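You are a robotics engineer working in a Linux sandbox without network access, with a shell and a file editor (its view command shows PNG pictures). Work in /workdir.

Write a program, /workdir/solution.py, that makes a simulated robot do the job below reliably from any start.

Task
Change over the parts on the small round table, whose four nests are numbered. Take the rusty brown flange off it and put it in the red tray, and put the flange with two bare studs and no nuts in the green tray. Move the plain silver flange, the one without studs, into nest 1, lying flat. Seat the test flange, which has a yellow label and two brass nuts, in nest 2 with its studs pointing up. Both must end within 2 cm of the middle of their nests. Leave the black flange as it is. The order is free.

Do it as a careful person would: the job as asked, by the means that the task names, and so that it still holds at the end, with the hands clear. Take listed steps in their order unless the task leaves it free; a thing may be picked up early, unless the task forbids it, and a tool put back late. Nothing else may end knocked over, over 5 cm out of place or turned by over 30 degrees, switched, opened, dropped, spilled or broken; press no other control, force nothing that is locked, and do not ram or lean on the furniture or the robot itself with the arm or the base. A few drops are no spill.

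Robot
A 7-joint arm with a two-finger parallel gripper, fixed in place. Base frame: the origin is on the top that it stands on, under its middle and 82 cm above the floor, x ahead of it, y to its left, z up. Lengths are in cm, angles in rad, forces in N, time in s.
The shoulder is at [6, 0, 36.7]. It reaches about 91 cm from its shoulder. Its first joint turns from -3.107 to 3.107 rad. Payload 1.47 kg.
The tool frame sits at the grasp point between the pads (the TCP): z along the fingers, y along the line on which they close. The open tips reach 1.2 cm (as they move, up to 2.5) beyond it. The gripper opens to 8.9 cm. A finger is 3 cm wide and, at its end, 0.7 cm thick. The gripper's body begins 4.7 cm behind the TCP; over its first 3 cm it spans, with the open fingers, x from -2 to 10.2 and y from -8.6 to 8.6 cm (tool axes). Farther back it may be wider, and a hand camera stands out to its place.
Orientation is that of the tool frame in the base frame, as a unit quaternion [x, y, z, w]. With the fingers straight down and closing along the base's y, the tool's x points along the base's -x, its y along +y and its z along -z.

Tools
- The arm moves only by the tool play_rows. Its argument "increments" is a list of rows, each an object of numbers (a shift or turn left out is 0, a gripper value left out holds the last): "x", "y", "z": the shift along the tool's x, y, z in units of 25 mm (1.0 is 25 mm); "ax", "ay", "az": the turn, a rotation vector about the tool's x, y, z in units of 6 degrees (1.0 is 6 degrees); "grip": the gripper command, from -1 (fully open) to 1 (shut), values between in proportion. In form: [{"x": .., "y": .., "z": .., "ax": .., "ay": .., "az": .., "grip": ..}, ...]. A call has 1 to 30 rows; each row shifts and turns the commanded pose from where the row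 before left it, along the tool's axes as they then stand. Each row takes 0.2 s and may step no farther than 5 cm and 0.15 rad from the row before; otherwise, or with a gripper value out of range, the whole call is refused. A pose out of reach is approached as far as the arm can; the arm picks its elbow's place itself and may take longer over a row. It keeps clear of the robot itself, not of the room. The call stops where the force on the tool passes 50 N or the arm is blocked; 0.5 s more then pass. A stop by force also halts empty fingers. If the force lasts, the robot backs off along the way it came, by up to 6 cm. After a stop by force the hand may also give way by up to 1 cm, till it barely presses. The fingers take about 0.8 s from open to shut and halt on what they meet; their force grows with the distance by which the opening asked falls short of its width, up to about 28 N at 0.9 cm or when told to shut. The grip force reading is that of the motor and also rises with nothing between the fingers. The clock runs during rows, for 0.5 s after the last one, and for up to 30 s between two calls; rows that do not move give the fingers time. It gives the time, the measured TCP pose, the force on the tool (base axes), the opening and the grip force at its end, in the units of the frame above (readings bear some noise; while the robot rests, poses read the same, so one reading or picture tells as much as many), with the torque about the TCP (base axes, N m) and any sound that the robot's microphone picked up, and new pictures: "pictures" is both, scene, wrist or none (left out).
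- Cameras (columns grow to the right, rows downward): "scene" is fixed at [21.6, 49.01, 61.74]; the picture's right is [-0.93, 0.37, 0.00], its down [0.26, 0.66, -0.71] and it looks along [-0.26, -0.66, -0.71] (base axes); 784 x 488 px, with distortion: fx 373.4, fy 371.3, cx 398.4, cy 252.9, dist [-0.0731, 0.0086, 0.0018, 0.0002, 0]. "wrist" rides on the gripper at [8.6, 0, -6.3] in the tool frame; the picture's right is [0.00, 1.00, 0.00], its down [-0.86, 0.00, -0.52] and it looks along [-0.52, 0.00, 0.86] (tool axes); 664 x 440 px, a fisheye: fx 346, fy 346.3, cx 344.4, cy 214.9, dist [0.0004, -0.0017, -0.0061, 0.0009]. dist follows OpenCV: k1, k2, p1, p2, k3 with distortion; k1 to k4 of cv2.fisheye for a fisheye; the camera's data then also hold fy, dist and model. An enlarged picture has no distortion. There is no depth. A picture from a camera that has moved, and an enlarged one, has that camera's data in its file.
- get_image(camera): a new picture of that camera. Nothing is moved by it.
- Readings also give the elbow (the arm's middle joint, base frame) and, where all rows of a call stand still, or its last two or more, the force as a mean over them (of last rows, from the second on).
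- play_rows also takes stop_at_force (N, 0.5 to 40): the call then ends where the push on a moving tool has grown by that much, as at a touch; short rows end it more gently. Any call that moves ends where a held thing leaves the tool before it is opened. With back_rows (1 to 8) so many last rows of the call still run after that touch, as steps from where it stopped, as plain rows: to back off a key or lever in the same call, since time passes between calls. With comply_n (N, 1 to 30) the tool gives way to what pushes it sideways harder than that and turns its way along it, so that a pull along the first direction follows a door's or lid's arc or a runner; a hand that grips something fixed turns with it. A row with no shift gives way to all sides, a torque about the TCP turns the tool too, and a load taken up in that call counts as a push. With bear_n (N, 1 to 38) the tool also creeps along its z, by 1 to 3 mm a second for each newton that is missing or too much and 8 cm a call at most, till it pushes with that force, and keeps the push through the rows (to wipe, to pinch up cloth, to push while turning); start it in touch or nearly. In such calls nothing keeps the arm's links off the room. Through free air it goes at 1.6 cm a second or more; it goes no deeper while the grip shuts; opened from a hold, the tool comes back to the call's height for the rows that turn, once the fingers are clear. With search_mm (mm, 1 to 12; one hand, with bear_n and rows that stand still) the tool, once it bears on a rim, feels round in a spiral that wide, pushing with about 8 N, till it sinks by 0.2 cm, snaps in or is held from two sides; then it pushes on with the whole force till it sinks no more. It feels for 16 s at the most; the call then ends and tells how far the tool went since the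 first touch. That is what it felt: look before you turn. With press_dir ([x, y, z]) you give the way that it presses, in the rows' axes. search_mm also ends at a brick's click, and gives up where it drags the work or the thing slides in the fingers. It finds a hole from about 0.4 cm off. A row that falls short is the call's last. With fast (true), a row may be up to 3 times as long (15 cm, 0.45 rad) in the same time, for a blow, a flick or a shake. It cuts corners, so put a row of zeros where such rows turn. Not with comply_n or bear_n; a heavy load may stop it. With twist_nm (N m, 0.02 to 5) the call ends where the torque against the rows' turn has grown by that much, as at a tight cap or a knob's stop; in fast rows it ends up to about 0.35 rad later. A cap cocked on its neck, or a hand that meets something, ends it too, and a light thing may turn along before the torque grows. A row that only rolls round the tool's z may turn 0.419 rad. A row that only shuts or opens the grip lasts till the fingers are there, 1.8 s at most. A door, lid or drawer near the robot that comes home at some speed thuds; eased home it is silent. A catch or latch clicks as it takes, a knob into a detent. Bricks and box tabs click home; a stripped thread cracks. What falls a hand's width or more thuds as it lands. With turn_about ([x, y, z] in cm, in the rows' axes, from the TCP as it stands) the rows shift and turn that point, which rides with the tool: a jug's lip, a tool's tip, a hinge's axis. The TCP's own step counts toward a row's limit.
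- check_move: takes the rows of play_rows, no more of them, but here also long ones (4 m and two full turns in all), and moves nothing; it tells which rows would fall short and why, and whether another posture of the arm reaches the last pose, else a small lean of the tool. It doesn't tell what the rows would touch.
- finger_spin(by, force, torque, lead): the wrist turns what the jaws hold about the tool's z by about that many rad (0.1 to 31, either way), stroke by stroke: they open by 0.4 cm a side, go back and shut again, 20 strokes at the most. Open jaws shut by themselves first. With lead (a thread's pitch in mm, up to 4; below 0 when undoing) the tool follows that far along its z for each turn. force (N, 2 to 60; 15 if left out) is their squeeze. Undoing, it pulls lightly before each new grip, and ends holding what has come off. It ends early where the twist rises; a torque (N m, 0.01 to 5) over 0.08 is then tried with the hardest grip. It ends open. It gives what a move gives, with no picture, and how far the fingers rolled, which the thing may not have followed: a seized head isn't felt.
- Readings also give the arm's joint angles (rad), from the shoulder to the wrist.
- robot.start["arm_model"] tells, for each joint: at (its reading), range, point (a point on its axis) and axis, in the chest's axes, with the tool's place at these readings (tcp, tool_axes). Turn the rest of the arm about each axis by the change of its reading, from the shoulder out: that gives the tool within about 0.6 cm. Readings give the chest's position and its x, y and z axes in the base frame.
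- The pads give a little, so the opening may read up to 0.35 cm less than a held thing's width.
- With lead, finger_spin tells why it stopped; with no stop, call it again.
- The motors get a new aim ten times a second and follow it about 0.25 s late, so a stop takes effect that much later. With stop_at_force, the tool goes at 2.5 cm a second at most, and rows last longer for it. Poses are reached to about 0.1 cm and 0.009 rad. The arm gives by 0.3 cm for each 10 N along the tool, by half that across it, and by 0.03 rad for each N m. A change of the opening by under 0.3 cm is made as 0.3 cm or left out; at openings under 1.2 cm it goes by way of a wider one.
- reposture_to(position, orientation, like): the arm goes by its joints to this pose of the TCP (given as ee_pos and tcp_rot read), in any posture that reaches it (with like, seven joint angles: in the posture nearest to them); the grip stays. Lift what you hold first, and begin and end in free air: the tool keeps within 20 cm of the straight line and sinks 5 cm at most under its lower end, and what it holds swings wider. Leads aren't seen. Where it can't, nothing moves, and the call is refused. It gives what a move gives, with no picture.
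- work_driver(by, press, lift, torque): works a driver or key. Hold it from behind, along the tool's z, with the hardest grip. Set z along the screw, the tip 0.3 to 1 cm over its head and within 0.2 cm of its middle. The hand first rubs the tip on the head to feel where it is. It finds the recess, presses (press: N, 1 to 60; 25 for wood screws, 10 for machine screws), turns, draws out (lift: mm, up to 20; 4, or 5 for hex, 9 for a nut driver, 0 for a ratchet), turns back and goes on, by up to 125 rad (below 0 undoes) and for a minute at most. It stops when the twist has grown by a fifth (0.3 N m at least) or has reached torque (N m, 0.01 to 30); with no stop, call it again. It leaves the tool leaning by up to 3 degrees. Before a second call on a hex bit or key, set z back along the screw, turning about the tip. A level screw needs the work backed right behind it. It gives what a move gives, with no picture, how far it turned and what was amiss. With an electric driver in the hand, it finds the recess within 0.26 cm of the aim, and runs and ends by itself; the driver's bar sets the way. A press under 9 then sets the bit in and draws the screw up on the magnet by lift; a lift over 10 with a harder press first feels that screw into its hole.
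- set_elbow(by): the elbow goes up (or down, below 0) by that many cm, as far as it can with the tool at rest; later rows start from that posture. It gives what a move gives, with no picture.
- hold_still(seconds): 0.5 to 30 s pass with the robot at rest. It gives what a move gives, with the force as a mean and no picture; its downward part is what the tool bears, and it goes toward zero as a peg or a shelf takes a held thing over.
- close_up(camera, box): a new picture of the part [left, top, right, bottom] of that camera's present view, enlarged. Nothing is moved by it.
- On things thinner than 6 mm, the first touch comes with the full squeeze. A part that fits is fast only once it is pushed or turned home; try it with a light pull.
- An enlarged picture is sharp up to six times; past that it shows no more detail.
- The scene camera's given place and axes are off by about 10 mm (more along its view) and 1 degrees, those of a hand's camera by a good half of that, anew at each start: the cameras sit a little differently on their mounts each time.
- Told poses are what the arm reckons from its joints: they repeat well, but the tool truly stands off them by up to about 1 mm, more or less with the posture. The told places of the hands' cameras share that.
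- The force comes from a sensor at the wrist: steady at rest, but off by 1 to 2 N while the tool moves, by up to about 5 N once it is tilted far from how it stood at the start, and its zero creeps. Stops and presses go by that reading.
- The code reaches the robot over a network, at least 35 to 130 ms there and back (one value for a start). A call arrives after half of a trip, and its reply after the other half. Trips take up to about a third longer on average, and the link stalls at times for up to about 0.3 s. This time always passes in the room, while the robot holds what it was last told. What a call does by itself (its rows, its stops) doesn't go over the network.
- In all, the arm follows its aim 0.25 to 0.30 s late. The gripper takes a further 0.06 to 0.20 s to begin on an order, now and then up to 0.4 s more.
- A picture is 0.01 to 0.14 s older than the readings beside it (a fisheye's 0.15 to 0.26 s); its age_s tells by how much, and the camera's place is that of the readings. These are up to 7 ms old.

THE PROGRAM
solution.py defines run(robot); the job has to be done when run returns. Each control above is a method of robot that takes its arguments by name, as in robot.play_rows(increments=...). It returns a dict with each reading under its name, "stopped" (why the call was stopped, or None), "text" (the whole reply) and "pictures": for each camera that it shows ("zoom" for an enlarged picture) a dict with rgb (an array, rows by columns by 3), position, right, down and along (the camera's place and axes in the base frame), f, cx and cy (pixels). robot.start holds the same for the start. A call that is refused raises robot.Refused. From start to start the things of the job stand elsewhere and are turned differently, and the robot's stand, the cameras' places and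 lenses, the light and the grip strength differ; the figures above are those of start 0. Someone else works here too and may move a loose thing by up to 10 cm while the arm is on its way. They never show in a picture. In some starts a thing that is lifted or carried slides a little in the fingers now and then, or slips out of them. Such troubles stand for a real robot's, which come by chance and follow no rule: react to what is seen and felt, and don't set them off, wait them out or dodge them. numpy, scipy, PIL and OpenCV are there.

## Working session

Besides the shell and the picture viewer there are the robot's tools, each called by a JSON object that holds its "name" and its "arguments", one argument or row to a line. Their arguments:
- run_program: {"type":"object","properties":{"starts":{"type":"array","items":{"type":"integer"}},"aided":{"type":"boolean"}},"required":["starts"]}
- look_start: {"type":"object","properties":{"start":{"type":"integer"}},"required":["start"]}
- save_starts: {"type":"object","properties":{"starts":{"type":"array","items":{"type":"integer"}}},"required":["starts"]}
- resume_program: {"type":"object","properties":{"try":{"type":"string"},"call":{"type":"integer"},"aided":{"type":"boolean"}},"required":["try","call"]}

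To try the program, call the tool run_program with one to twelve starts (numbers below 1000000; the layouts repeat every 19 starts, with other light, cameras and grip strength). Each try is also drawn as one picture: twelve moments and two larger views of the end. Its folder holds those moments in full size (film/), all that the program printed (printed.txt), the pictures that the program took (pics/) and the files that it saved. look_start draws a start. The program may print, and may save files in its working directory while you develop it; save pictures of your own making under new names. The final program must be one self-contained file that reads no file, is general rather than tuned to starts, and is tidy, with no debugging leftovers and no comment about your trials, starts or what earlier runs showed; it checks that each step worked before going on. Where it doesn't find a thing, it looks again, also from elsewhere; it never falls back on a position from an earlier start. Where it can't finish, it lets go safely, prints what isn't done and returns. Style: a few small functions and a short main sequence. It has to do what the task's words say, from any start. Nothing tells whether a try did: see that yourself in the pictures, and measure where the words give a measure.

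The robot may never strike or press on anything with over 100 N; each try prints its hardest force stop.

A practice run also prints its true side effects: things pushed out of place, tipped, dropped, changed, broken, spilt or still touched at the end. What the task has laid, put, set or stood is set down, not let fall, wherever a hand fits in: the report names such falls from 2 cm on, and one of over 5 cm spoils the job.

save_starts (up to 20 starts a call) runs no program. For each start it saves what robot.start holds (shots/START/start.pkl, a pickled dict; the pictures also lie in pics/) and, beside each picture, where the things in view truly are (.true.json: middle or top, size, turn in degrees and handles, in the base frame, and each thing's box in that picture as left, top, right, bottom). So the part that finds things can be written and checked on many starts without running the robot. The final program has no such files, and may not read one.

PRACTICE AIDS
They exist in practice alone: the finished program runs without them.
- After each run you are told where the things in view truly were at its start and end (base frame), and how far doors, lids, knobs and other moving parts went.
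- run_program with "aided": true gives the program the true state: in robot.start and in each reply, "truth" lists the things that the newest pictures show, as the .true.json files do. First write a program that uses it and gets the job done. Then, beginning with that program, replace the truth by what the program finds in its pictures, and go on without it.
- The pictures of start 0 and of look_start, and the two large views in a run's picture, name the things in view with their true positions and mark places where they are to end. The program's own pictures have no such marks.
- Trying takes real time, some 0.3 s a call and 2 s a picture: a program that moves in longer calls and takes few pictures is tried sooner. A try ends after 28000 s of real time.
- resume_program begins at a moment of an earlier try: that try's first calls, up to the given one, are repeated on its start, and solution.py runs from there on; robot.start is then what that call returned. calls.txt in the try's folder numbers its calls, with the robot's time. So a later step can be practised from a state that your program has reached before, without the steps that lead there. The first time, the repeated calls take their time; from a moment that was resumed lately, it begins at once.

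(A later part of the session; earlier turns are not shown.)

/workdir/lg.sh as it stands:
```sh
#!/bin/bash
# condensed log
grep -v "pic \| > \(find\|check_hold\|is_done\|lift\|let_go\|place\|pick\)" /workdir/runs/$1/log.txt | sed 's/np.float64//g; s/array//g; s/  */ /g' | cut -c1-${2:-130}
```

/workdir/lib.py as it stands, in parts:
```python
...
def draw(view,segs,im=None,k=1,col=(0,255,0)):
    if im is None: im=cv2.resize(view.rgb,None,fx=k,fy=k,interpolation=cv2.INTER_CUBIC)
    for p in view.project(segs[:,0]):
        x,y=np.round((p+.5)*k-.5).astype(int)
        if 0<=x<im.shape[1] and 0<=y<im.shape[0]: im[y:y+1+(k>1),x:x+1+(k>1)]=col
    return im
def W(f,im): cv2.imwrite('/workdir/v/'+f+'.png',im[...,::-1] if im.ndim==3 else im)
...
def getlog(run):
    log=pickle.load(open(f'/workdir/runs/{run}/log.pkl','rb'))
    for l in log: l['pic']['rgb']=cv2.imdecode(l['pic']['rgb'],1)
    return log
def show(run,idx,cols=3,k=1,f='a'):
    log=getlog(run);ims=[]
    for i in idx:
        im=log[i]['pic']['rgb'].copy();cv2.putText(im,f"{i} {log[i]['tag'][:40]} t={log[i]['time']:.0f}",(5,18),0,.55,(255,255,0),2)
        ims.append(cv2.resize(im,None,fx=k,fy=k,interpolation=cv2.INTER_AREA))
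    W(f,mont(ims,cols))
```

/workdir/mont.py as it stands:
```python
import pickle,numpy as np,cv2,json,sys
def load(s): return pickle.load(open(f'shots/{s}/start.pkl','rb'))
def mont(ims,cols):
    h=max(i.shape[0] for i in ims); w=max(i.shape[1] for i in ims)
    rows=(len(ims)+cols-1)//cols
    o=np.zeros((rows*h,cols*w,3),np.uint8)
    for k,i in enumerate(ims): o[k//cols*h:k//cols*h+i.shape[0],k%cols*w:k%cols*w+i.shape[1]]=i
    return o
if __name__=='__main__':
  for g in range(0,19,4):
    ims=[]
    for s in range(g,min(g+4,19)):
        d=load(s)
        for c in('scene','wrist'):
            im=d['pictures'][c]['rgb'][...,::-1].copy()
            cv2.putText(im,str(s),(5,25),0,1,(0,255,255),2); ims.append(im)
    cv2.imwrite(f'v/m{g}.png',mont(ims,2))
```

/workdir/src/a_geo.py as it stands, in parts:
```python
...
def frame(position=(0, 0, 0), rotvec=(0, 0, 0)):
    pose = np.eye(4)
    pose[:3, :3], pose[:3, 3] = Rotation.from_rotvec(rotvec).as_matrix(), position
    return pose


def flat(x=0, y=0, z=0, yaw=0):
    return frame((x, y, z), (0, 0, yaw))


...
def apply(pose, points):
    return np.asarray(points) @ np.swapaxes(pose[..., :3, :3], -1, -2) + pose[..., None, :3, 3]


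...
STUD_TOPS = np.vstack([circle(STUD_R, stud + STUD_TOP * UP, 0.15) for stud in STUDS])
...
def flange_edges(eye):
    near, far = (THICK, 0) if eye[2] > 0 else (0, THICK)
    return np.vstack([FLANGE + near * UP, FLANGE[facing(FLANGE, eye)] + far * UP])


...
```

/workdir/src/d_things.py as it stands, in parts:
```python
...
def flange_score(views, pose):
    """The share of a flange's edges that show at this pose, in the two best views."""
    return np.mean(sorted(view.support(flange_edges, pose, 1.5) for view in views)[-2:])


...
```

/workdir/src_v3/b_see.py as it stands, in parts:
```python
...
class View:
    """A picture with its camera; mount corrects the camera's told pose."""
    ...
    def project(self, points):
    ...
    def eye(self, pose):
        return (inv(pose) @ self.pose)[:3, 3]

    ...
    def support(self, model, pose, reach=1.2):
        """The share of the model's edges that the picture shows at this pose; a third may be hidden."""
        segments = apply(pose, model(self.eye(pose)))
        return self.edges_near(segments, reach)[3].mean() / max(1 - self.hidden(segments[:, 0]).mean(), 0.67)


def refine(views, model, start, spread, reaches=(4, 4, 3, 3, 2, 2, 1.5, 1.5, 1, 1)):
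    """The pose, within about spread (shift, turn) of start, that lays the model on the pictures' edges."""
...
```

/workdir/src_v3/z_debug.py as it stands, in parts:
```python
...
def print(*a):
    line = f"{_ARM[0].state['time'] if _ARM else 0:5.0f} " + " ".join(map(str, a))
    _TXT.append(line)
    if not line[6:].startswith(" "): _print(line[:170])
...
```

{"name": "run_program", "arguments": {
  "starts": [114,115,116,117,118,129,130]
}}

```text
start 114: the program ran to its end; ended at 434 s after 184 calls; force stops 0; side effects: none; picture: runs/017_start114/film.png
truly, at the start (base frame, cm): rusty flange middle [30.9, -2.6, 7.4], turned -126.0 degrees; red scrap tray top [6.0, -34.2, 0.3], turned 104.0 degrees; zinc-plated flange middle [41.5, 10.3, 7.1], turned 180.0 degrees; round table nest one top [28.7, -2.5, 6.8], turned -90.0 degrees; bare studded flange middle [44.7, -11.2, 8.8], turned 116.0 degrees; green tray top [20.8, 23.4, 0.3], turned -88.0 degrees; studded test flange middle [-6.1, 31.6, 1.7], turned -90.0 degrees; round table nest two top [41.5, -15.3, 6.8], turned 0.0 degrees; blackened flange middle [54.3, -2.5, 7.1], turned 90.0 degrees; round table power switch middle [23.1, -24.8, 5.2], turned to 0.0 degrees (shut 0.0, open 90.0); round table index button middle [23.1, -30.9, 4.5], slid to -0.0 (shut 0.0, open 0.4); scale power button middle [43.6, -42.2, 4.1], slid to -0.0 (shut 0.0, open 0.4); stud middle [31.1, -42.5, 2.0], turned -87.0 degrees; steel cup middle [31.0, -43.0, 2.5], turned -90.0 degrees; stud middle [29.9, -43.9, 2.1], turned 88.0 degrees; stud middle [31.7, -43.0, 1.1], turned 175.0 degrees
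truly, at the end (base frame, cm): rusty flange middle [5.9, -34.4, 0.7], turned 90.0 degrees; red scrap tray top [6.0, -34.2, 0.3], turned 104.0 degrees; zinc-plated flange middle [28.8, -2.6, 7.1], turned 91.0 degrees; round table nest one top [28.7, -2.5, 6.8], turned -90.0 degrees; bare studded flange middle [20.9, 27.6, 2.1], turned -120.0 degrees; green tray top [20.8, 23.4, 0.3], turned -88.0 degrees; studded test flange middle [41.6, -15.3, 8.5], turned 179.0 degrees; round table nest two top [41.5, -15.3, 6.8], turned 0.0 degrees; blackened flange middle [54.3, -2.5, 7.1], turned 90.0 degrees; brass nut middle [46.2, -15.4, 7.8], turned 179.0 degrees; brass nut middle [37.0, -15.2, 7.8], turned 179.0 degrees; small round table middle [41.5, -2.5, 6.2], turned to 0.0 degrees (shut 0.0, open 360.0); round table power switch middle [23.1, -24.8, 5.2], turned to 0.0 degrees (shut 0.0, open 90.0); round table index button middle [23.1, -30.9, 4.5], slid to -0.0 (shut 0.0, open 0.4); scale pan middle [54.2, -40.0, 4.9], slid to -0.0 (shut 0.0, open 0.8)
truly, parts that move: round table power switch turns from 0 (shut) to 90 (open) degrees: 0 at the start, 0 to 0 on the way, 0 at the end; round table index button slides from 0 (shut) to 4 (open) mm: -0 at the start, -0 to -0 on the way, -0 at the end; scale power button slides from 0 (shut) to 4 (open) mm: -0 at the start, -0 to -0 on the way, -0 at the end; small round table turns from 0 (shut) to 360 (open) degrees: -0 at the start, -0 to -0 on the way, 0 at the end; scale tare button slides from 0 (shut) to 4 (open) mm: -0 at the start, -0 to -0 on the way, -0 at the end; scale pan slides from 0 (shut) to 8 (open) mm: -0 at the start, -0 to -0 on the way, -0 at the end; gauge plunger slides from 0 (shut) to 70 (open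) mm: 0 at the start, 0 to 0 on the way, 0 at the end
  434 All four flanges are in place.

start 115: the program ran to its end; ended at 492 s after 213 calls; force stops 0; side effects: none; picture: runs/017_start115/film.png
truly, at the start (base frame, cm): rusty flange middle [28.7, -2.5, 7.1], turned -90.0 degrees; zinc-plated flange middle [41.5, 10.3, 7.1], turned 180.0 degrees; round table nest one top [28.7, -2.5, 6.8], turned -90.0 degrees; bare studded flange middle [44.8, -12.3, 8.5], turned -154.0 degrees; green tray top [22.1, 35.5, 0.3], turned -101.0 degrees; studded test flange middle [-1.0, 38.6, 1.7], turned -90.0 degrees; round table nest two top [41.5, -15.3, 6.8], turned 0.0 degrees; blackened flange middle [54.3, -2.5, 7.1], turned 90.0 degrees; round table power switch middle [23.1, -24.8, 5.2], turned to 0.0 degrees (shut 0.0, open 90.0); round table index button middle [23.1, -30.9, 4.5], slid to -0.0 (shut 0.0, open 0.4); small round table middle [41.5, -2.5, 6.2], turned to -0.0 degrees (shut 0.0, open 360.0); scale power button middle [43.6, -42.2, 4.1], slid to -0.0 (shut 0.0, open 0.4); stud middle [31.1, -42.5, 2.0], turned -87.0 degrees; scale pan middle [54.2, -40.0, 4.9], slid to -0.0 (shut 0.0, open 0.8); steel cup middle [31.0, -43.0, 2.5], turned -90.0 degrees; stud middle [31.7, -43.0, 1.1], turned 175.0 degrees
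truly, at the end (base frame, cm): rusty flange middle [4.3, -43.4, 0.7], turned -90.0 degrees; red scrap tray top [1.6, -40.2, 0.3], turned 132.0 degrees; zinc-plated flange middle [28.7, -2.6, 7.1], turned 91.0 degrees; round table nest one top [28.7, -2.5, 6.8], turned -90.0 degrees; bare studded flange middle [21.7, 33.7, 2.1], turned -120.0 degrees; green tray top [22.1, 35.5, 0.3], turned -101.0 degrees; studded test flange middle [41.6, -15.3, 8.5], turned 179.0 degrees; round table nest two top [41.5, -15.3, 6.8], turned 0.0 degrees; blackened flange middle [54.3, -2.5, 7.1], turned 90.0 degrees; brass nut middle [46.2, -15.3, 7.8], turned 179.0 degrees; brass nut middle [37.0, -15.2, 7.8], turned 179.0 degrees; small round table middle [41.5, -2.5, 6.2], turned to 0.0 degrees (shut 0.0, open 360.0); round table power switch middle [23.1, -24.8, 5.2], turned to 0.0 degrees (shut 0.0, open 90.0); round table index button middle [23.1, -30.9, 4.5], slid to -0.0 (shut 0.0, open 0.4); scale pan middle [54.2, -40.0, 4.9], slid to -0.0 (shut 0.0, open 0.8)
truly, parts that move: round table power switch turns from 0 (shut) to 90 (open) degrees: 0 at the start, 0 to 0 on the way, 0 at the end; round table index button slides from 0 (shut) to 4 (open) mm: -0 at the start, -0 to -0 on the way, -0 at the end; small round table turns from 0 (shut) to 360 (open) degrees: -0 at the start, -0 to -0 on the way, 0 at the end; scale power button slides from 0 (shut) to 4 (open) mm: -0 at the start, -0 to -0 on the way, -0 at the end; scale pan slides from 0 (shut) to 8 (open) mm: -0 at the start, -0 to -0 on the way, -0 at the end; scale tare button slides from 0 (shut) to 4 (open) mm: -0 at the start, -0 to -0 on the way, -0 at the end; gauge plunger slides from 0 (shut) to 70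 (open) mm: 0 at the start, 0 to 0 on the way, 0 at the end
  492 All four flanges are in place.

start 116: the program ran to its end; ended at 619 s after 282 calls; force stops 0; side effects: none; picture: runs/017_start116/film.png
truly, at the start (base frame, cm): rusty flange middle [31.1, -2.8, 7.4], turned 20.0 degrees; red scrap tray top [0.5, -35.6, 0.3], turned -94.0 degrees; zinc-plated flange middle [41.5, 10.3, 7.1], turned 180.0 degrees; round table nest one top [28.7, -2.5, 6.8], turned -90.0 degrees; bare studded flange middle [42.1, -17.9, 8.9], turned 131.0 degrees; green tray top [24.6, 21.1, 0.3], turned -8.0 degrees; studded test flange middle [3.8, 27.1, 1.7], turned -90.0 degrees; round table nest two top [41.5, -15.3, 6.8], turned 0.0 degrees; blackened flange middle [54.3, -2.5, 7.1], turned 90.0 degrees; small round table middle [41.5, -2.5, 6.2], turned to 0.0 degrees (shut 0.0, open 360.0); round table power switch middle [23.1, -24.8, 5.2], turned to 0.0 degrees (shut 0.0, open 90.0); round table index button middle [23.1, -30.9, 4.5], slid to -0.0 (shut 0.0, open 0.4); green tray middle [24.6, 21.1, 2.0], turned -8.0 degrees; scale pan middle [54.2, -40.0, 4.9], slid to -0.0 (shut 0.0, open 0.8)
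truly, at the end (base frame, cm): rusty flange middle [0.3, -37.7, 0.7], turned -90.0 degrees; red scrap tray top [0.5, -35.6, 0.3], turned -94.0 degrees; zinc-plated flange middle [28.8, -2.6, 7.1], turned 90.0 degrees; round table nest one top [28.7, -2.5, 6.8], turned -90.0 degrees; bare studded flange middle [22.7, 21.5, 2.1], turned -120.0 degrees; green tray top [24.6, 21.1, 0.3], turned -8.0 degrees; studded test flange middle [41.5, -15.2, 8.5], turned 180.0 degrees; round table nest two top [41.5, -15.3, 6.8], turned 0.0 degrees; blackened flange middle [54.3, -2.5, 7.1], turned 90.0 degrees; brass nut middle [46.1, -15.2, 7.8], turned 180.0 degrees; brass nut middle [36.9, -15.2, 7.8], turned 180.0 degrees; small round table middle [41.5, -2.5, 6.2], turned to 0.0 degrees (shut 0.0, open 360.0); round table power switch middle [23.1, -24.8, 5.2], turned to 0.0 degrees (shut 0.0, open 90.0); round table index button middle [23.1, -30.9, 4.5], slid to -0.0 (shut 0.0, open 0.4); scale pan middle [54.2, -40.0, 4.9], slid to -0.0 (shut 0.0, open 0.8)
truly, parts that move: small round table turns from 0 (shut) to 360 (open) degrees: 0 at the start, 0 to 0 on the way, 0 at the end; round table power switch turns from 0 (shut) to 90 (open) degrees: 0 at the start, 0 to 0 on the way, 0 at the end; round table index button slides from 0 (shut) to 4 (open) mm: -0 at the start, -0 to -0 on the way, -0 at the end; scale pan slides from 0 (shut) to 8 (open) mm: -0 at the start, -0 to -0 on the way, -0 at the end; scale power button slides from 0 (shut) to 4 (open) mm: -0 at the start, -0 to -0 on the way, -0 at the end; scale tare button slides from 0 (shut) to 4 (open) mm: -0 at the start, -0 to -0 on the way, -0 at the end; gauge plunger slides from 0 (shut) to 70 (open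) mm: 0 at the start, 0 to 0 on the way, 0 at the end
  186 ! stopped in row 7: the held thing left the tool; the commanded pose is now the measured one [] [41.77, -6.17, 10.7] [0.3, -0.1, -0.2] [-0.047, 0.15, -0.113, 2.646,
  186 Trouble: the flange slipped out
  337 ! stopped in row 6: the held thing left the tool; the commanded pose is now the measured one [] [37.62, 4.28, 12.34] [-0.1, 0.1, -0.1] [-0.037, -0.019, 0.175, 2.787
  337 Trouble: the flange slipped out
  467 ! stopped in row 26: the held thing left the tool; the commanded pose is now the measured one [] [42.74, -15.81, 13.54] [0.6, 0.3, -0.5] [-0.653, 0.159, 0.241, 2.49
  467 Trouble: the flange slipped out
  499 ! stopped in row 4: the held thing left the tool; the commanded pose is now the measured one [] [42.04, -11.7, 9.84] [-0.1, 1.0, 1.1] [-0.267, 0.215, -0.042, 2.592,
  499 Trouble: the flange slipped out
  619 All four flanges are in place.

start 117: the program ran to its end; ended at 570 s after 251 calls; force stops 0; side effects: none; picture: runs/017_start117/film.png
truly, at the start (base frame, cm): rusty flange middle [28.4, 19.0, 7.4], turned -18.0 degrees; red scrap tray top [7.1, -30.6, 0.3], turned -162.0 degrees; zinc-plated flange middle [38.1, 32.6, 7.1], turned 180.0 degrees; round table nest one top [28.7, 17.5, 6.8], turned -90.0 degrees; bare studded flange middle [42.0, 3.9, 8.7], turned -77.0 degrees; green tray top [23.9, 39.9, 0.3], turned -82.0 degrees; studded test flange middle [0.1, 41.2, 1.7], turned -90.0 degrees; round table nest two top [41.5, 4.7, 6.8], turned 0.0 degrees; blackened flange middle [54.3, 17.5, 7.1], turned 90.0 degrees; small round table middle [41.5, 17.5, 6.2], turned to -0.0 degrees (shut 0.0, open 360.0); round table power switch middle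 [23.1, -4.8, 5.2], turned to 0.0 degrees (shut 0.0, open 90.0); round table index button middle [23.1, -10.9, 4.5], slid to -0.0 (shut 0.0, open 0.4)
truly, at the end (base frame, cm): rusty flange middle [3.2, -31.8, 0.7], turned -89.0 degrees; red scrap tray top [7.1, -30.6, 0.3], turned -162.0 degrees; zinc-plated flange middle [28.8, 17.6, 7.1], turned -90.0 degrees; round table nest one top [28.7, 17.5, 6.8], turned -90.0 degrees; bare studded flange middle [24.0, 40.2, 2.1], turned -120.0 degrees; green tray top [23.9, 40.0, 0.3], turned -82.0 degrees; studded test flange middle [41.6, 4.8, 8.5], turned 179.0 degrees; round table nest two top [41.5, 4.7, 6.8], turned 0.0 degrees; blackened flange middle [54.3, 17.5, 7.1], turned 90.0 degrees; brass nut middle [46.2, 4.7, 7.8], turned 179.0 degrees; brass nut middle [37.0, 4.9, 7.8], turned 179.0 degrees; small round table middle [41.5, 17.5, 6.2], turned to -0.0 degrees (shut 0.0, open 360.0); round table power switch middle [23.1, -4.8, 5.2], turned to 0.0 degrees (shut 0.0, open 90.0)
truly, parts that move: small round table turns from 0 (shut) to 360 (open) degrees: -0 at the start, -0 to -0 on the way, -0 at the end; round table power switch turns from 0 (shut) to 90 (open) degrees: 0 at the start, 0 to 0 on the way, 0 at the end; round table index button slides from 0 (shut) to 4 (open) mm: -0 at the start, -0 to -0 on the way, -0 at the end; scale power button slides from 0 (shut) to 4 (open) mm: -0 at the start, -0 to -0 on the way, -0 at the end; scale pan slides from 0 (shut) to 8 (open) mm: -0 at the start, -0 to -0 on the way, -0 at the end; scale tare button slides from 0 (shut) to 4 (open) mm: -0 at the start, -0 to -0 on the way, -0 at the end
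  124 Trouble: the rusty flange is no longer where it was
  570 All four flanges are in place.

start 118: the program ran to its end; ended at 579 s after 251 calls; force stops 0; side effects: none; picture: runs/017_start118/film.png
truly, at the start (base frame, cm): rusty flange middle [32.2, 1.5, 7.1], turned 158.0 degrees; red scrap tray top [2.8, -37.7, 0.3], turned -165.0 degrees; zinc-plated flange middle [38.3, 12.3, 7.1], turned 180.0 degrees; round table nest one top [28.7, -2.5, 6.8], turned -90.0 degrees; bare studded flange middle [44.5, -12.1, 8.7], turned 90.0 degrees; green tray top [27.4, 37.8, 0.3], turned -83.0 degrees; studded test flange middle [7.6, 36.4, 1.7], turned -90.0 degrees; round table nest two top [41.5, -15.3, 6.8], turned 0.0 degrees; blackened flange middle [54.3, -2.5, 7.1], turned 90.0 degrees; small round table middle [41.5, -2.5, 6.2], turned to -0.0 degrees (shut 0.0, open 360.0); grey tray middle [50.0, 34.0, 2.0], turned -90.0 degrees
truly, at the end (base frame, cm): rusty flange middle [-1.3, -38.7, 0.7], turned 60.0 degrees; red scrap tray top [2.8, -37.7, 0.3], turned -165.0 degrees; zinc-plated flange middle [29.0, -2.5, 7.1], turned 91.0 degrees; round table nest one top [28.7, -2.5, 6.8], turned -90.0 degrees; bare studded flange middle [27.4, 38.1, 2.1], turned -120.0 degrees; green tray top [27.4, 37.8, 0.3], turned -83.0 degrees; studded test flange middle [41.6, -15.2, 8.5], turned 179.0 degrees; round table nest two top [41.5, -15.3, 6.8], turned 0.0 degrees; blackened flange middle [54.3, -2.5, 7.1], turned 90.0 degrees; brass nut middle [46.2, -15.3, 7.8], turned 179.0 degrees; brass nut middle [37.0, -15.2, 7.8], turned 179.0 degrees; small round table middle [41.5, -2.5, 6.2], turned to 0.0 degrees (shut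 0.0, open 360.0); round table power switch middle [23.1, -24.8, 5.2], turned to 0.0 degrees (shut 0.0, open 90.0); round table index button middle [23.1, -30.9, 4.5], slid to -0.0 (shut 0.0, open 0.4); scale pan middle [54.2, -40.0, 4.9], slid to -0.0 (shut 0.0, open 0.8)
truly, parts that move: small round table turns from 0 (shut) to 360 (open) degrees: -0 at the start, -0 to -0 on the way, 0 at the end; round table power switch turns from 0 (shut) to 90 (open) degrees: 0 at the start, 0 to 0 on the way, 0 at the end; round table index button slides from 0 (shut) to 4 (open) mm: -0 at the start, -0 to -0 on the way, -0 at the end; scale power button slides from 0 (shut) to 4 (open) mm: -0 at the start, -0 to -0 on the way, -0 at the end; scale pan slides from 0 (shut) to 8 (open) mm: -0 at the start, -0 to -0 on the way, -0 at the end; scale tare button slides from 0 (shut) to 4 (open) mm: -0 at the start, -0 to -0 on the way, -0 at the end
   64 ! stopped in row 4: the held thing left the tool; the commanded pose is now the measured one [] [32.25, 1.45, 9.93] [-0.4, 0.0, -0.4] [0.391, -0.063, -0.368, 2.974,
   64 Trouble: the flange slipped out
  360 ! stopped in row 5: the held thing left the tool; the commanded pose is now the measured one [] [37.11, 7.55, 12.35] [0.4, 0.3, 0.3] [0.812, -0.024, -0.583, 2.791, 
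  360 Trouble: the flange slipped out
  393 ! stopped in row 4: the held thing left the tool; the commanded pose is now the measured one [] [39.43, 11.92, 9.76] [-0.1, -0.4, 2.5] [0.258, 0.171, 0.073, 2.658, 
  393 Trouble: the flange slipped out
  579 All four flanges are in place.

start 129: the program ran to its end; ended at 477 s after 213 calls; force stops 0; side effects: none; picture: runs/017_start129/film.png
truly, at the start (base frame, cm): rusty flange middle [47.5, -28.7, 7.1], turned -180.0 degrees; red scrap tray top [32.7, -3.7, 0.3], turned -107.0 degrees; zinc-plated flange middle [60.3, -41.5, 7.1], turned 90.0 degrees; round table nest one top [47.5, -28.7, 6.8], turned 180.0 degrees; bare studded flange middle [34.7, -41.2, 8.5], turned -90.0 degrees; green tray top [66.3, -10.1, 0.3], turned 104.0 degrees; studded test flange middle [90.3, -2.6, 1.7], turned -180.0 degrees; round table nest two top [34.7, -41.5, 6.8], turned -90.0 degrees; blackened flange middle [47.5, -54.3, 7.1], turned 0.0 degrees; scale pan middle [10.0, -54.2, 4.9], slid to -0.0 (shut 0.0, open 0.8); scale power button middle [7.8, -43.6, 4.1], slid to -0.0 (shut 0.0, open 0.4); counting scale middle [10.0, -50.7, 1.8], turned 180.0 degrees; scale tare button middle [3.2, -43.6, 4.1], slid to -0.0 (shut 0.0, open 0.4); round table power switch middle [25.2, -23.1, 5.2], turned to 0.0 degrees (shut 0.0, open 90.0); round table index button middle [19.1, -23.1, 4.5], slid to -0.0 (shut 0.0, open 0.4); stud middle [7.0, -33.2, 1.1], turned -95.0 degrees
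truly, at the end (base frame, cm): rusty flange middle [33.8, 0.3, 0.7], turned -150.0 degrees; red scrap tray top [32.7, -3.7, 0.3], turned -107.0 degrees; zinc-plated flange middle [47.6, -28.9, 7.1], turned 179.0 degrees; round table nest one top [47.5, -28.7, 6.8], turned 180.0 degrees; bare studded flange middle [66.0, -8.2, 2.1], turned -1.0 degrees; green tray top [66.4, -10.1, 0.3], turned 104.0 degrees; studded test flange middle [34.7, -41.6, 8.5], turned 89.0 degrees; round table nest two top [34.7, -41.5, 6.8], turned -90.0 degrees; blackened flange middle [47.5, -54.3, 7.1], turned 0.0 degrees; brass nut middle [34.8, -37.0, 7.8], turned 93.0 degrees; brass nut middle [34.6, -46.2, 7.8], turned 89.0 degrees; round table power switch middle [25.2, -23.1, 5.2], turned to 0.0 degrees (shut 0.0, open 90.0); round table index button middle [19.1, -23.1, 4.5], slid to -0.0 (shut 0.0, open 0.4); small round table middle [47.5, -41.5, 6.2], turned to -0.0 degrees (shut 0.0, open 360.0); scale power button middle [7.8, -43.6, 4.1], slid to -0.0 (shut 0.0, open 0.4); stud middle [7.5, -31.1, 2.0], turned -177.0 degrees
truly, parts that move: scale pan slides from 0 (shut) to 8 (open) mm: -0 at the start, -0 to -0 on the way, -0 at the end; scale power button slides from 0 (shut) to 4 (open) mm: -0 at the start, -0 to -0 on the way, -0 at the end; scale tare button slides from 0 (shut) to 4 (open) mm: -0 at the start, -0 to -0 on the way, -0 at the end; round table power switch turns from 0 (shut) to 90 (open) degrees: 0 at the start, 0 to 0 on the way, 0 at the end; round table index button slides from 0 (shut) to 4 (open) mm: -0 at the start, -0 to -0 on the way, -0 at the end; small round table turns from 0 (shut) to 360 (open) degrees: -0 at the start, -0 to -0 on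 the way, -0 at the end
  353 Trouble: the fingers missed the test flange
  477 All four flanges are in place.

start 130: the program ran to its end; ended at 640 s after 285 calls; force stops 0; side effects: none; picture: runs/017_start130/film.png
truly, at the start (base frame, cm): rusty flange middle [66.5, -30.2, 7.3], turned 26.0 degrees; red scrap tray top [35.9, -2.9, 0.3], turned -87.0 degrees; zinc-plated flange middle [77.9, -37.7, 7.1], turned 89.0 degrees; round table nest one top [67.5, -28.7, 6.8], turned 180.0 degrees; bare studded flange middle [54.8, -41.2, 8.5], turned -90.0 degrees; green tray top [92.4, -18.8, 0.3], turned 175.0 degrees; studded test flange middle [83.5, 5.2, 1.7], turned 180.0 degrees; round table nest two top [54.7, -41.5, 6.8], turned -90.0 degrees; blackened flange middle [71.2, -51.9, 7.1], turned 56.0 degrees; red scrap tray middle [35.9, -2.9, 4.5], turned -87.0 degrees; round table power switch middle [45.2, -23.1, 5.2], turned to 0.0 degrees (shut 0.0, open 90.0); round table index button middle [39.1, -23.1, 4.5], slid to -0.0 (shut 0.0, open 0.4); brass nut middle [78.9, 5.2, 1.0], turned 180.0 degrees; stud middle [27.0, -28.8, 1.1], turned 85.0 degrees; stud middle [27.5, -31.1, 2.0], turned -177.0 degrees; stud middle [26.1, -30.0, 2.1], turned -2.0 degrees
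truly, at the end (base frame, cm): rusty flange middle [36.1, -7.0, 0.7], turned -30.0 degrees; red scrap tray top [35.9, -2.9, 0.3], turned -87.0 degrees; zinc-plated flange middle [67.5, -28.7, 7.1], turned 180.0 degrees; round table nest one top [67.5, -28.7, 6.8], turned 180.0 degrees; bare studded flange middle [86.5, -18.2, 2.1], turned 0.0 degrees; green tray top [92.4, -18.8, 0.3], turned 175.0 degrees; studded test flange middle [54.8, -41.6, 8.5], turned 90.0 degrees; round table nest two top [54.7, -41.5, 6.8], turned -90.0 degrees; blackened flange middle [71.2, -51.9, 7.1], turned 56.0 degrees; round table index button middle [39.1, -23.1, 4.5], slid to -0.0 (shut 0.0, open 0.4); round table power switch middle [45.2, -23.1, 5.2], turned to 0.0 degrees (shut 0.0, open 90.0); brass nut middle [54.8, -37.0, 7.8], turned 90.0 degrees; stud middle [27.5, -31.1, 2.0], turned -177.0 degrees; stud middle [26.1, -30.0, 2.1], turned -2.0 degrees; steel cup middle [27.0, -31.0, 2.5], turned 180.0 degrees; stud middle [27.0, -28.8, 1.1], turned 85.0 degrees
truly, parts that move: round table power switch turns from 0 (shut) to 90 (open) degrees: 0 at the start, 0 to 0 on the way, 0 at the end; round table index button slides from 0 (shut) to 4 (open) mm: -0 at the start, -0 to -0 on the way, -0 at the end; small round table turns from 0 (shut) to 360 (open) degrees: 0 at the start, 0 to 0 on the way, 0 at the end; scale pan slides from 0 (shut) to 8 (open) mm: -0 at the start, -0 to -0 on the way, -0 at the end; scale power button slides from 0 (shut) to 4 (open) mm: -0 at the start, -0 to -0 on the way, -0 at the end
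  122 ! stopped in row 3: the held thing left the tool; the commanded pose is now the measured one [] [55.49, -42.21, 9.82] [0.0, 0.1, 0.0] [-0.367, 0.894, -0.393, 1.503,
  122 Trouble: the flange slipped out
  401 Trouble: the fingers missed the test flange
  488 Trouble: the fingers missed the test flange
  524 Trouble: the fingers missed the test flange
  640 All four flanges are in place.
```

```bash
cd /workdir; for r in 017_start129 015_start110; do echo $r; ./lg.sh $r 130 | grep -B4 -A16 "missed"; done; echo 130;  ./lg.sh 017_start130 130 | awk '$1>360'
```

```text
017_start129
 323 seat [-0.12 0.13 0.01 0.79 0.61]
 323 is_done True
 340 find [90.35, -2.59, -0.05, 179.3, 0.54]
 340 grasp cost ((0.8), (5.2), ([85.2, -2.5, 4. , 1.3, 23. , 0.4]))
 353 Trouble: the fingers missed the test flange
 357 felt short 0.13 [83.37, -2.37, 8.46] [0.0, 0.0, -2.2]
 378 find [34.51, -41.2, 7.12, 125.37, 1.19]
 378 grasp cost ((7.1), (4.3), ([ 34.7, -42.3, 9.3, -24.7, 8. , 0.7]))
 397 check_hold ([-1.42, -0.12, 1.96, 152.11, 9.2], 7.15, [-0.5, 0.1, -2.2])
 399 check_hold ([-1.51, -0.1, 2.0, 152.32, 9.05], 7.15, [-0.3, 0.5, -2.7])
 401 check_hold ([-1.55, -0.1, 2.0, 152.63, 8.97], 7.15, [-0.1, 0.4, -2.4])
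 406 felt short 0.59 [34.29, -42.43, 9.17] [-0.5, 0.5, -2.1]
 418 find [34.86, -41.57, 6.88, 89.1, 2.31]
 418 seat [ 0.09 -0.02 0.08 0.84 2.31]
 418 is_done True
 431 find [33.93, 0.28, 0.37, 29.81, 0.42]
 436 find [32.73, -3.55, 0.0, 72.9, 0.0]
 436 is_done True
 445 find [66.21, -8.18, 0.44, -0.58, 0.35]
 449 find [66.5, -10.13, 0.0, 103.7, 0.0]
 449 is_done True
015_start110
 399 seat [-0.1 0.04 0.03 0.61 0.42]
 399 is_done True
 416 find [90.31, -2.74, -0.02, -0.54, 0.35]
 416 grasp cost 17.7 ((0.8), (5.2), ([85.2, -2.7, 4. , 1.4, 23. , 0.1]))
 428 Trouble: the fingers missed the test flange
 453 find [36.71, -43.79, 7.08, 131.74, 3.84]
 453 grasp cost 4.1 ((7.1), (2.1), ([ 37.4, -44.4, 9.1, 7.1, 16. , 2.5]))
 466 felt short 0.19 [37.37, -44.39, 9.81] [0.6, 0.0, -3.4]
 467 check_hold ([-1.6, -0.01, 1.79, -179.7, 14.4], 7.08, [0.7, 0.4, -3.6])
 470 check_hold ([-1.65, -0.05, 1.82, 179.86, 15.29], 7.08, [1.1, 0.4, -3.2])
 471 check_hold ([-1.63, -0.06, 1.81, -179.93, 14.58], 7.08, [0.9, 0.0, -3.2])
 476 felt short 1.03 [34.78, -42.66, 9.03] [0.8, 0.3, -2.8]
 488 find [34.83, -41.72, 6.82, 90.25, 0.99]
 488 seat [ 0.13 0.05 0.02 -0.32 0.99]
 488 is_done True
 500 find [33.83, 0.19, 0.36, 29.37, 0.33]
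 505 find [32.59, -3.69, 0.0, 73.12, 0.0]
 505 is_done True
 514 find [66.99, -12.21, 0.4, 0.76, 0.38]
 518 find [66.37, -10.25, 0.0, 103.81, 0.0]
 518 is_done True
130
 363 felt short 0.99 [54.77, -42.23, 9.55] [-0.1, -0.5, -1.4]
 375 find [54.69, -41.68, 6.95, 89.49, 4.33]
 375 seat [-0.03 0.06 0.15 0.36 4.33]
 375 is_done False
 388 find [54.69, -41.69, 6.97, 89.49, 4.36]
 388 grasp cost ((7.1), (3.1), ([ 54.8, -41.7, 8.9, 130. , 0. , -4.3]))
 401 Trouble: the fingers missed the test flange
 424 find [54.16, -41.68, 6.79, 89.96, 0.52]
 424 grasp cost ((7.1), (1.4), ([ 54.2, -41.7, 8.6, -58.2, 0. , 0.5]))
 439 felt short 0.16 [54.17, -41.66, 9.3] [-0.2, -0.4, -2.4]
 440 felt short 0.14 [54.2, -41.67, 10.08] [0.2, -0.4, -2.5]
 440 check_hold ([-0.11, 0.09, 1.85, 170.81, 1.45], 7.24, [0.2, -0.4, -2.5])
 442 check_hold ([-0.13, 0.09, 1.83, 170.95, 1.38], 7.24, [0.0, -0.5, -2.5])
 444 check_hold ([-0.11, 0.07, 1.84, 170.86, 1.86], 7.24, [-0.1, -0.7, -2.3])
 449 felt short 0.92 [54.72, -41.76, 8.73] [-0.1, -0.6, -1.2]
 461 find [54.71, -41.78, 6.96, 89.8, 4.02]
 461 seat [0.07 0.06 0.16 0.06 4.02]
 461 is_done False
 474 find [54.72, -41.77, 6.87, 89.57, 3.03]
 474 grasp cost ((7.1), (2.6), ([ 54.8, -41.8, 8.8, -58.8, 0. , 2.9]))
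 488 Trouble: the fingers missed the test flange
 510 find [54.12, -41.73, 6.95, 89.14, 4.32]
 510 grasp cost ((7.1), (2.8), ([ 54.3, -41.7, 8.9, -41. , 0. , 4.3]))
 524 Trouble: the fingers missed the test flange
 546 find [54.18, -41.67, 6.82, 90.25, 0.55]
 546 grasp cost ((7.1), (2.4), ([ 54.2, -42.6, 8.9, -48.3, 16. , -0.1]))
 563 check_hold ([-1.68, 0.06, 1.83, -179.88, 17.52], 7.09, [-0.6, -0.6, -2.6])
 564 check_hold ([-1.7, 0.09, 1.87, 179.98, 17.78], 7.09, [-0.6, -0.2, -2.2])
 566 check_hold ([-1.69, 0.06, 1.9, -179.83, 17.79], 7.09, [-0.5, -0.4, -2.2])
 571 felt short 0.86 [54.66, -42.55, 9.04] [-0.7, 0.2, -1.1]
 583 find [54.7, -41.76, 6.85, 89.45, 1.41]
 583 seat [0.05 0.06 0.05 0.37 1.41]
 583 is_done True
 595 find [36.1, -7.18, 0.41, 149.35, 0.22]
 599 find [35.73, -3.07, 0.0, 92.29, 0.0]
 599 is_done True
 609 find [86.4, -18.41, 0.38, 0.46, 0.78]
 612 find [92.3, -19.05, 0.0, 175.3, 0.0]
 612 is_done True
 622 find [67.49, -28.93, 6.86, -0.74, 0.61]
 622 seat [-0.06 -0.03 0.06 0.55 0.61]
 622 is_done True
 634 find [54.72, -41.78, 6.85, 89.55, 0.2]
 634 seat [0.06 0.08 0.05 0.26 0.2 ]
 634 is_done True
 640 All four flanges are in place.
```

```bash
cd /workdir; awk '$1>=336 && $1<=380' runs/017_start129/log.txt | cut -c1-150; cat lib.py | head -60
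```

```text
  340   pic 54 find<transfer<change_over [85.57, -1.69, 15.01, 62.29, 20.12] elbow [35.3, -0.89, 41.6] J [-0.0, 1.2, 0.1, 0.7, -0.1, 0.8, -1.0]
  340     find [90.35, -2.59, -0.05, 179.3, 0.54]
  340 > pick ['test flange']
  340    grasp cost (np.float64(0.8), np.float64(5.2), array([85.2, -2.5,  4. ,  1.3, 23. ,  0.4]))
  350   pic 55 pick<transfer<change_over [84.68, -2.47, 5.11, -0.66, 23.07] elbow [35.71, -0.01, 38.39] J [0.0, 1.3, -0.1, 0.9, 0.2, 0.6, -0.1]
  353 Trouble: the fingers missed the test flange
  353 > let_go []
  357     felt short 0.13 [83.37, -2.37, 8.46] [0.0, 0.0, -2.2]
  369   pic 56 inspect_goal<transfer<change_over [36.19, -43.36, 24.31, -55.03, 0.57] elbow [16.39, -8.92, 63.08] J [-0.5, 0.3, -0.5, 1.9, 0.2, 0.9, -
  369 > find ['test flange']
  372   pic 57 find<transfer<change_over [33.73, -42.49, 22.49, -118.66, 0.23] elbow [16.48, -7.92, 63.41] J [-0.4, 0.3, -0.6, 2.0, 0.2, 0.9, 0.9]
  378   pic 58 find<transfer<change_over [35.89, -40.92, 22.52, 8.02, 0.16] elbow [14.8, -8.71, 63.81] J [-0.6, 0.3, -0.3, 2.0, 0.1, 0.9, -1.2]
  378     find [34.51, -41.2, 7.12, 125.37, 1.19]
  378 > pick ['test flange']
  378    grasp cost (np.float64(7.1), np.float64(4.3), array([ 34.7, -42.3,   9.3, -24.7,   8. ,   0.7]))
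import pickle,glob,json,time,os
for f in sorted(glob.glob('/workdir/src/[a-y]_*.py')): exec(compile(open(f).read(),f,'exec'))
from mont import mont,load
np.set_printoptions(precision=2,suppress=True,linewidth=160)
NAMES={'rusty flange':'rusty flange','zinc-plated flange':'plain flange','bare studded flange':'bare-studded flange','studded test flange':'test flange','blackened flange':'black flange'}
def tr(truth):
    o={}
    for t in truth or []:
        n=t['name']
        if n in NAMES: o[NAMES[n]]=flat(*t['centre'][:2],t['centre'][2]-t['size'][2]/2,np.radians(t['yaw']));o['tilt '+NAMES[n]]=t['tilt']
        if n=='round table nest one': o['table']=flat(*t['top'],np.radians(t['yaw']))@inv(nest(1))
        if n=='red scrap tray': o['red tray']=flat(*(t.get('top') or t['centre'])[:2],0,np.radians(t['yaw']))
        if n=='green tray': o['green tray']=flat(*(t.get('top') or t['centre'])[:2],0,np.radians(t['yaw']))
    return o
def draw(view,segs,im=None,k=1,col=(0,255,0)):
    if im is None: im=cv2.resize(view.rgb,None,fx=k,fy=k,interpolation=cv2.INTER_CUBIC)
    for p in view.project(segs[:,0]):
        x,y=np.round((p+.5)*k-.5).astype(int)
        if 0<=x<im.shape[1] and 0<=y<im.shape[0]: im[y:y+1+(k>1),x:x+1+(k>1)]=col
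    return im
def W(f,im): cv2.imwrite('/workdir/v/'+f+'.png',im[...,::-1] if im.ndim==3 else im)
def dpose(a,b,sym=np.pi):
    return np.r_[a[:3,3]-b[:3,3],np.degrees((heading(a)-heading(b)+sym/2)%sym-sym/2)]
def getlog(run):
    log=pickle.load(open(f'/workdir/runs/{run}/log.pkl','rb'))
    for l in log: l['pic']['rgb']=cv2.imdecode(l['pic']['rgb'],1)
    return log
def show(run,idx,cols=3,k=1,f='a'):
    log=getlog(run);ims=[]
    for i in idx:
        im=log[i]['pic']['rgb'].copy();cv2.putText(im,f"{i} {log[i]['tag'][:40]} t={log[i]['time']:.0f}",(5,18),0,.55,(255,255,0),2)
        ims.append(cv2.resize(im,None,fx=k,fy=k,interpolation=cv2.INTER_AREA))
    W(f,mont(ims,cols))
```

```bash
cd /workdir; python - <<'E'
from lib import *
show('017_start129',[54,55,56,57],2,1)
E
grep -n "" runs/017_start129/calls.txt | awk '$2>345 && $2<372' | cut -c1-200; ls runs/017_start129/ runs/017_start129/film
```

```text
157:157 345.9 s play_rows
158:158 349.5 s play_rows
159:159 349.6 s get_image
160:160 352.1 s play_rows
161:161 353.4 s play_rows
162:162 356.6 s play_rows
163:163 359.9 s play_rows
164:164 362.2 s reposture_to
165:165 367.3 s play_rows
166:166 368.9 s play_rows
167:167 369.0 s get_image
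runs/017_start129/:
calls.txt
film
film.png
log.pkl
log.txt
pics
printed.txt
solution.py

runs/017_start129/film:
00_0s.png
01_36s.png
02_58s.png
03_83s.png
04_108s.png
05_134s.png
06_174s.png
07_208s.png
08_259s.png
09_323s.png
10_386s.png
11_477s.png
```

View /workdir/v/a.png

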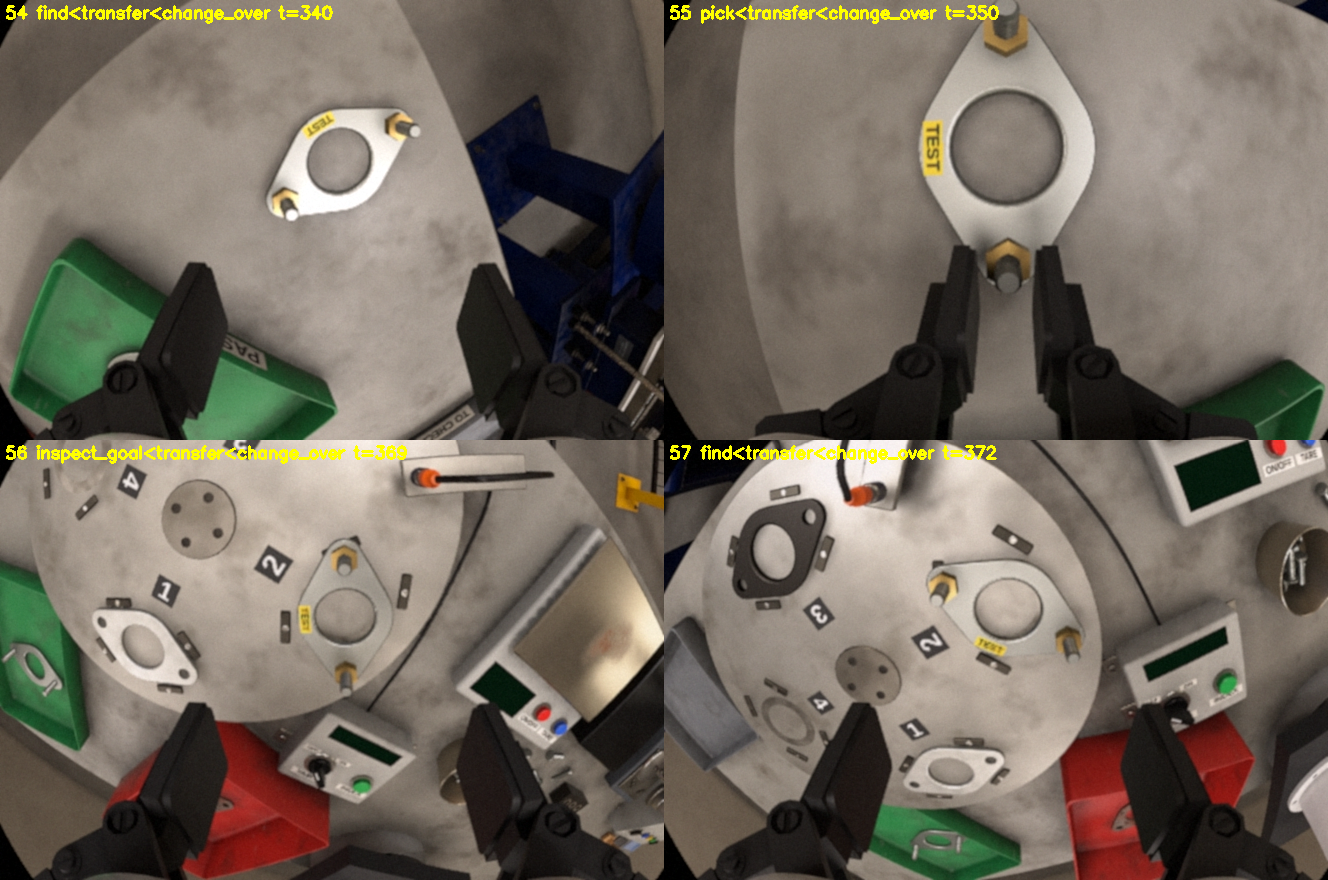

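```bash
cd /workdir; awk '$1>=360 && $1<=512' runs/017_start130/log.txt | grep "pic.*find" | cut -c1-90; cat > t27.py <<'E'
from lib import *
log=getlog('017_start130')
ids=[i for i,l in enumerate(log) if 364<l['time']<376 and 'find' in l['tag']]
views=[View(log[i]['pic'],log[i]['mount']) for i in ids]
start=flat(54.7,-41.7,6.8,np.radians(89.5))
ims=[]
fits=[]
for lean in [(0, 0, 0), (0.1, 0, 0), (-0.1, 0, 0), (0, 0.07, 0), (0, -0.07, 0)]:
    p=refine(views, flange_edges, start @ frame(rotvec=lean), [1, 1, 0.15, 0.1, 0.1, 0.1]); fits.append(p)
    print(lean,p[:3,3],np.degrees(p[2,:2]),[round(v.support(flange_edges,p,1.5),3) for v in views],[round(v.support(stud_edges,p,2),3) for v in views])
best=max(fits,key=lambda p:flange_score(views,p))
for v in views:
    c=v.project(start[None,:3,3])[0].astype(int)
    for p in (None,best,fits[0]):
        im=cv2.resize(v.rgb,None,fx=2,fy=2,interpolation=cv2.INTER_CUBIC)
        if p is not None: im=draw(v,apply(p,np.vstack([flange_edges(v.eye(p)),STUD_TOPS])),im,2)
        ims.append(im[2*c[1]-200:2*c[1]+200,2*c[0]-220:2*c[0]+220])
W('a',mont(ims,3))
E
python t27.py
```

```text
  370   pic 55 find<is_done<transfer [54.24, -42.97, 22.4, -103.65, 0.16] elbow [25.71, -1
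  375   pic 56 find<is_done<transfer [55.92, -40.95, 22.35, 22.26, 0.41] elbow [23.4, -14.
  383   pic 58 find<transfer<change_over [54.46, -43.23, 22.57, -103.49, 0.16] elbow [25.8
  388   pic 59 find<transfer<change_over [56.08, -41.15, 22.49, 22.37, 0.16] elbow [23.6, 
  418   pic 62 find<transfer<change_over [53.97, -43.17, 22.51, -103.97, 0.11] elbow [24.5
  424   pic 63 find<transfer<change_over [55.58, -41.2, 22.54, 22.37, 0.16] elbow [22.3, -
  456   pic 68 find<is_done<transfer [54.29, -43.12, 22.5, -103.49, 0.11] elbow [25.2, -13
  461   pic 69 find<is_done<transfer [55.95, -41.05, 22.5, 22.37, 0.23] elbow [22.99, -15.
  469   pic 71 find<transfer<change_over [54.4, -43.37, 22.44, -103.65, 0.11] elbow [25.5,
  474   pic 72 find<transfer<change_over [56.1, -41.28, 22.44, 22.15, 0.23] elbow [23.09, 
  505   pic 75 find<transfer<change_over [53.89, -43.17, 22.54, -103.9, 0.11] elbow [24.79
  510   pic 76 find<transfer<change_over [55.6, -41.22, 22.55, 21.9, 0.23] elbow [22.41, -
(0, 0, 0) [ 54.71 -41.66   6.88] [0.79 2.79] [np.float64(0.736), np.float64(0.611)] [np.float64(0.333), np.float64(0.583)]
(0.1, 0, 0) [ 54.69 -41.66   6.9 ] [1.08 3.93] [np.float64(0.733), np.float64(0.622)] [np.float64(0.233), np.float64(0.562)]
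(-0.1, 0, 0) [ 54.72 -41.66   6.86] [0.44 1.36] [np.float64(0.732), np.float64(0.607)] [np.float64(0.497), np.float64(0.585)]
(0, 0.07, 0) [ 54.71 -41.67   6.89] [0.34 2.41] [np.float64(0.731), np.float64(0.617)] [np.float64(0.405), np.float64(0.581)]
(0, -0.07, 0) [ 54.7  -41.66   6.88] [1.13 3.05] [np.float64(0.732), np.float64(0.612)] [np.float64(0.301), np.float64(0.585)]
```

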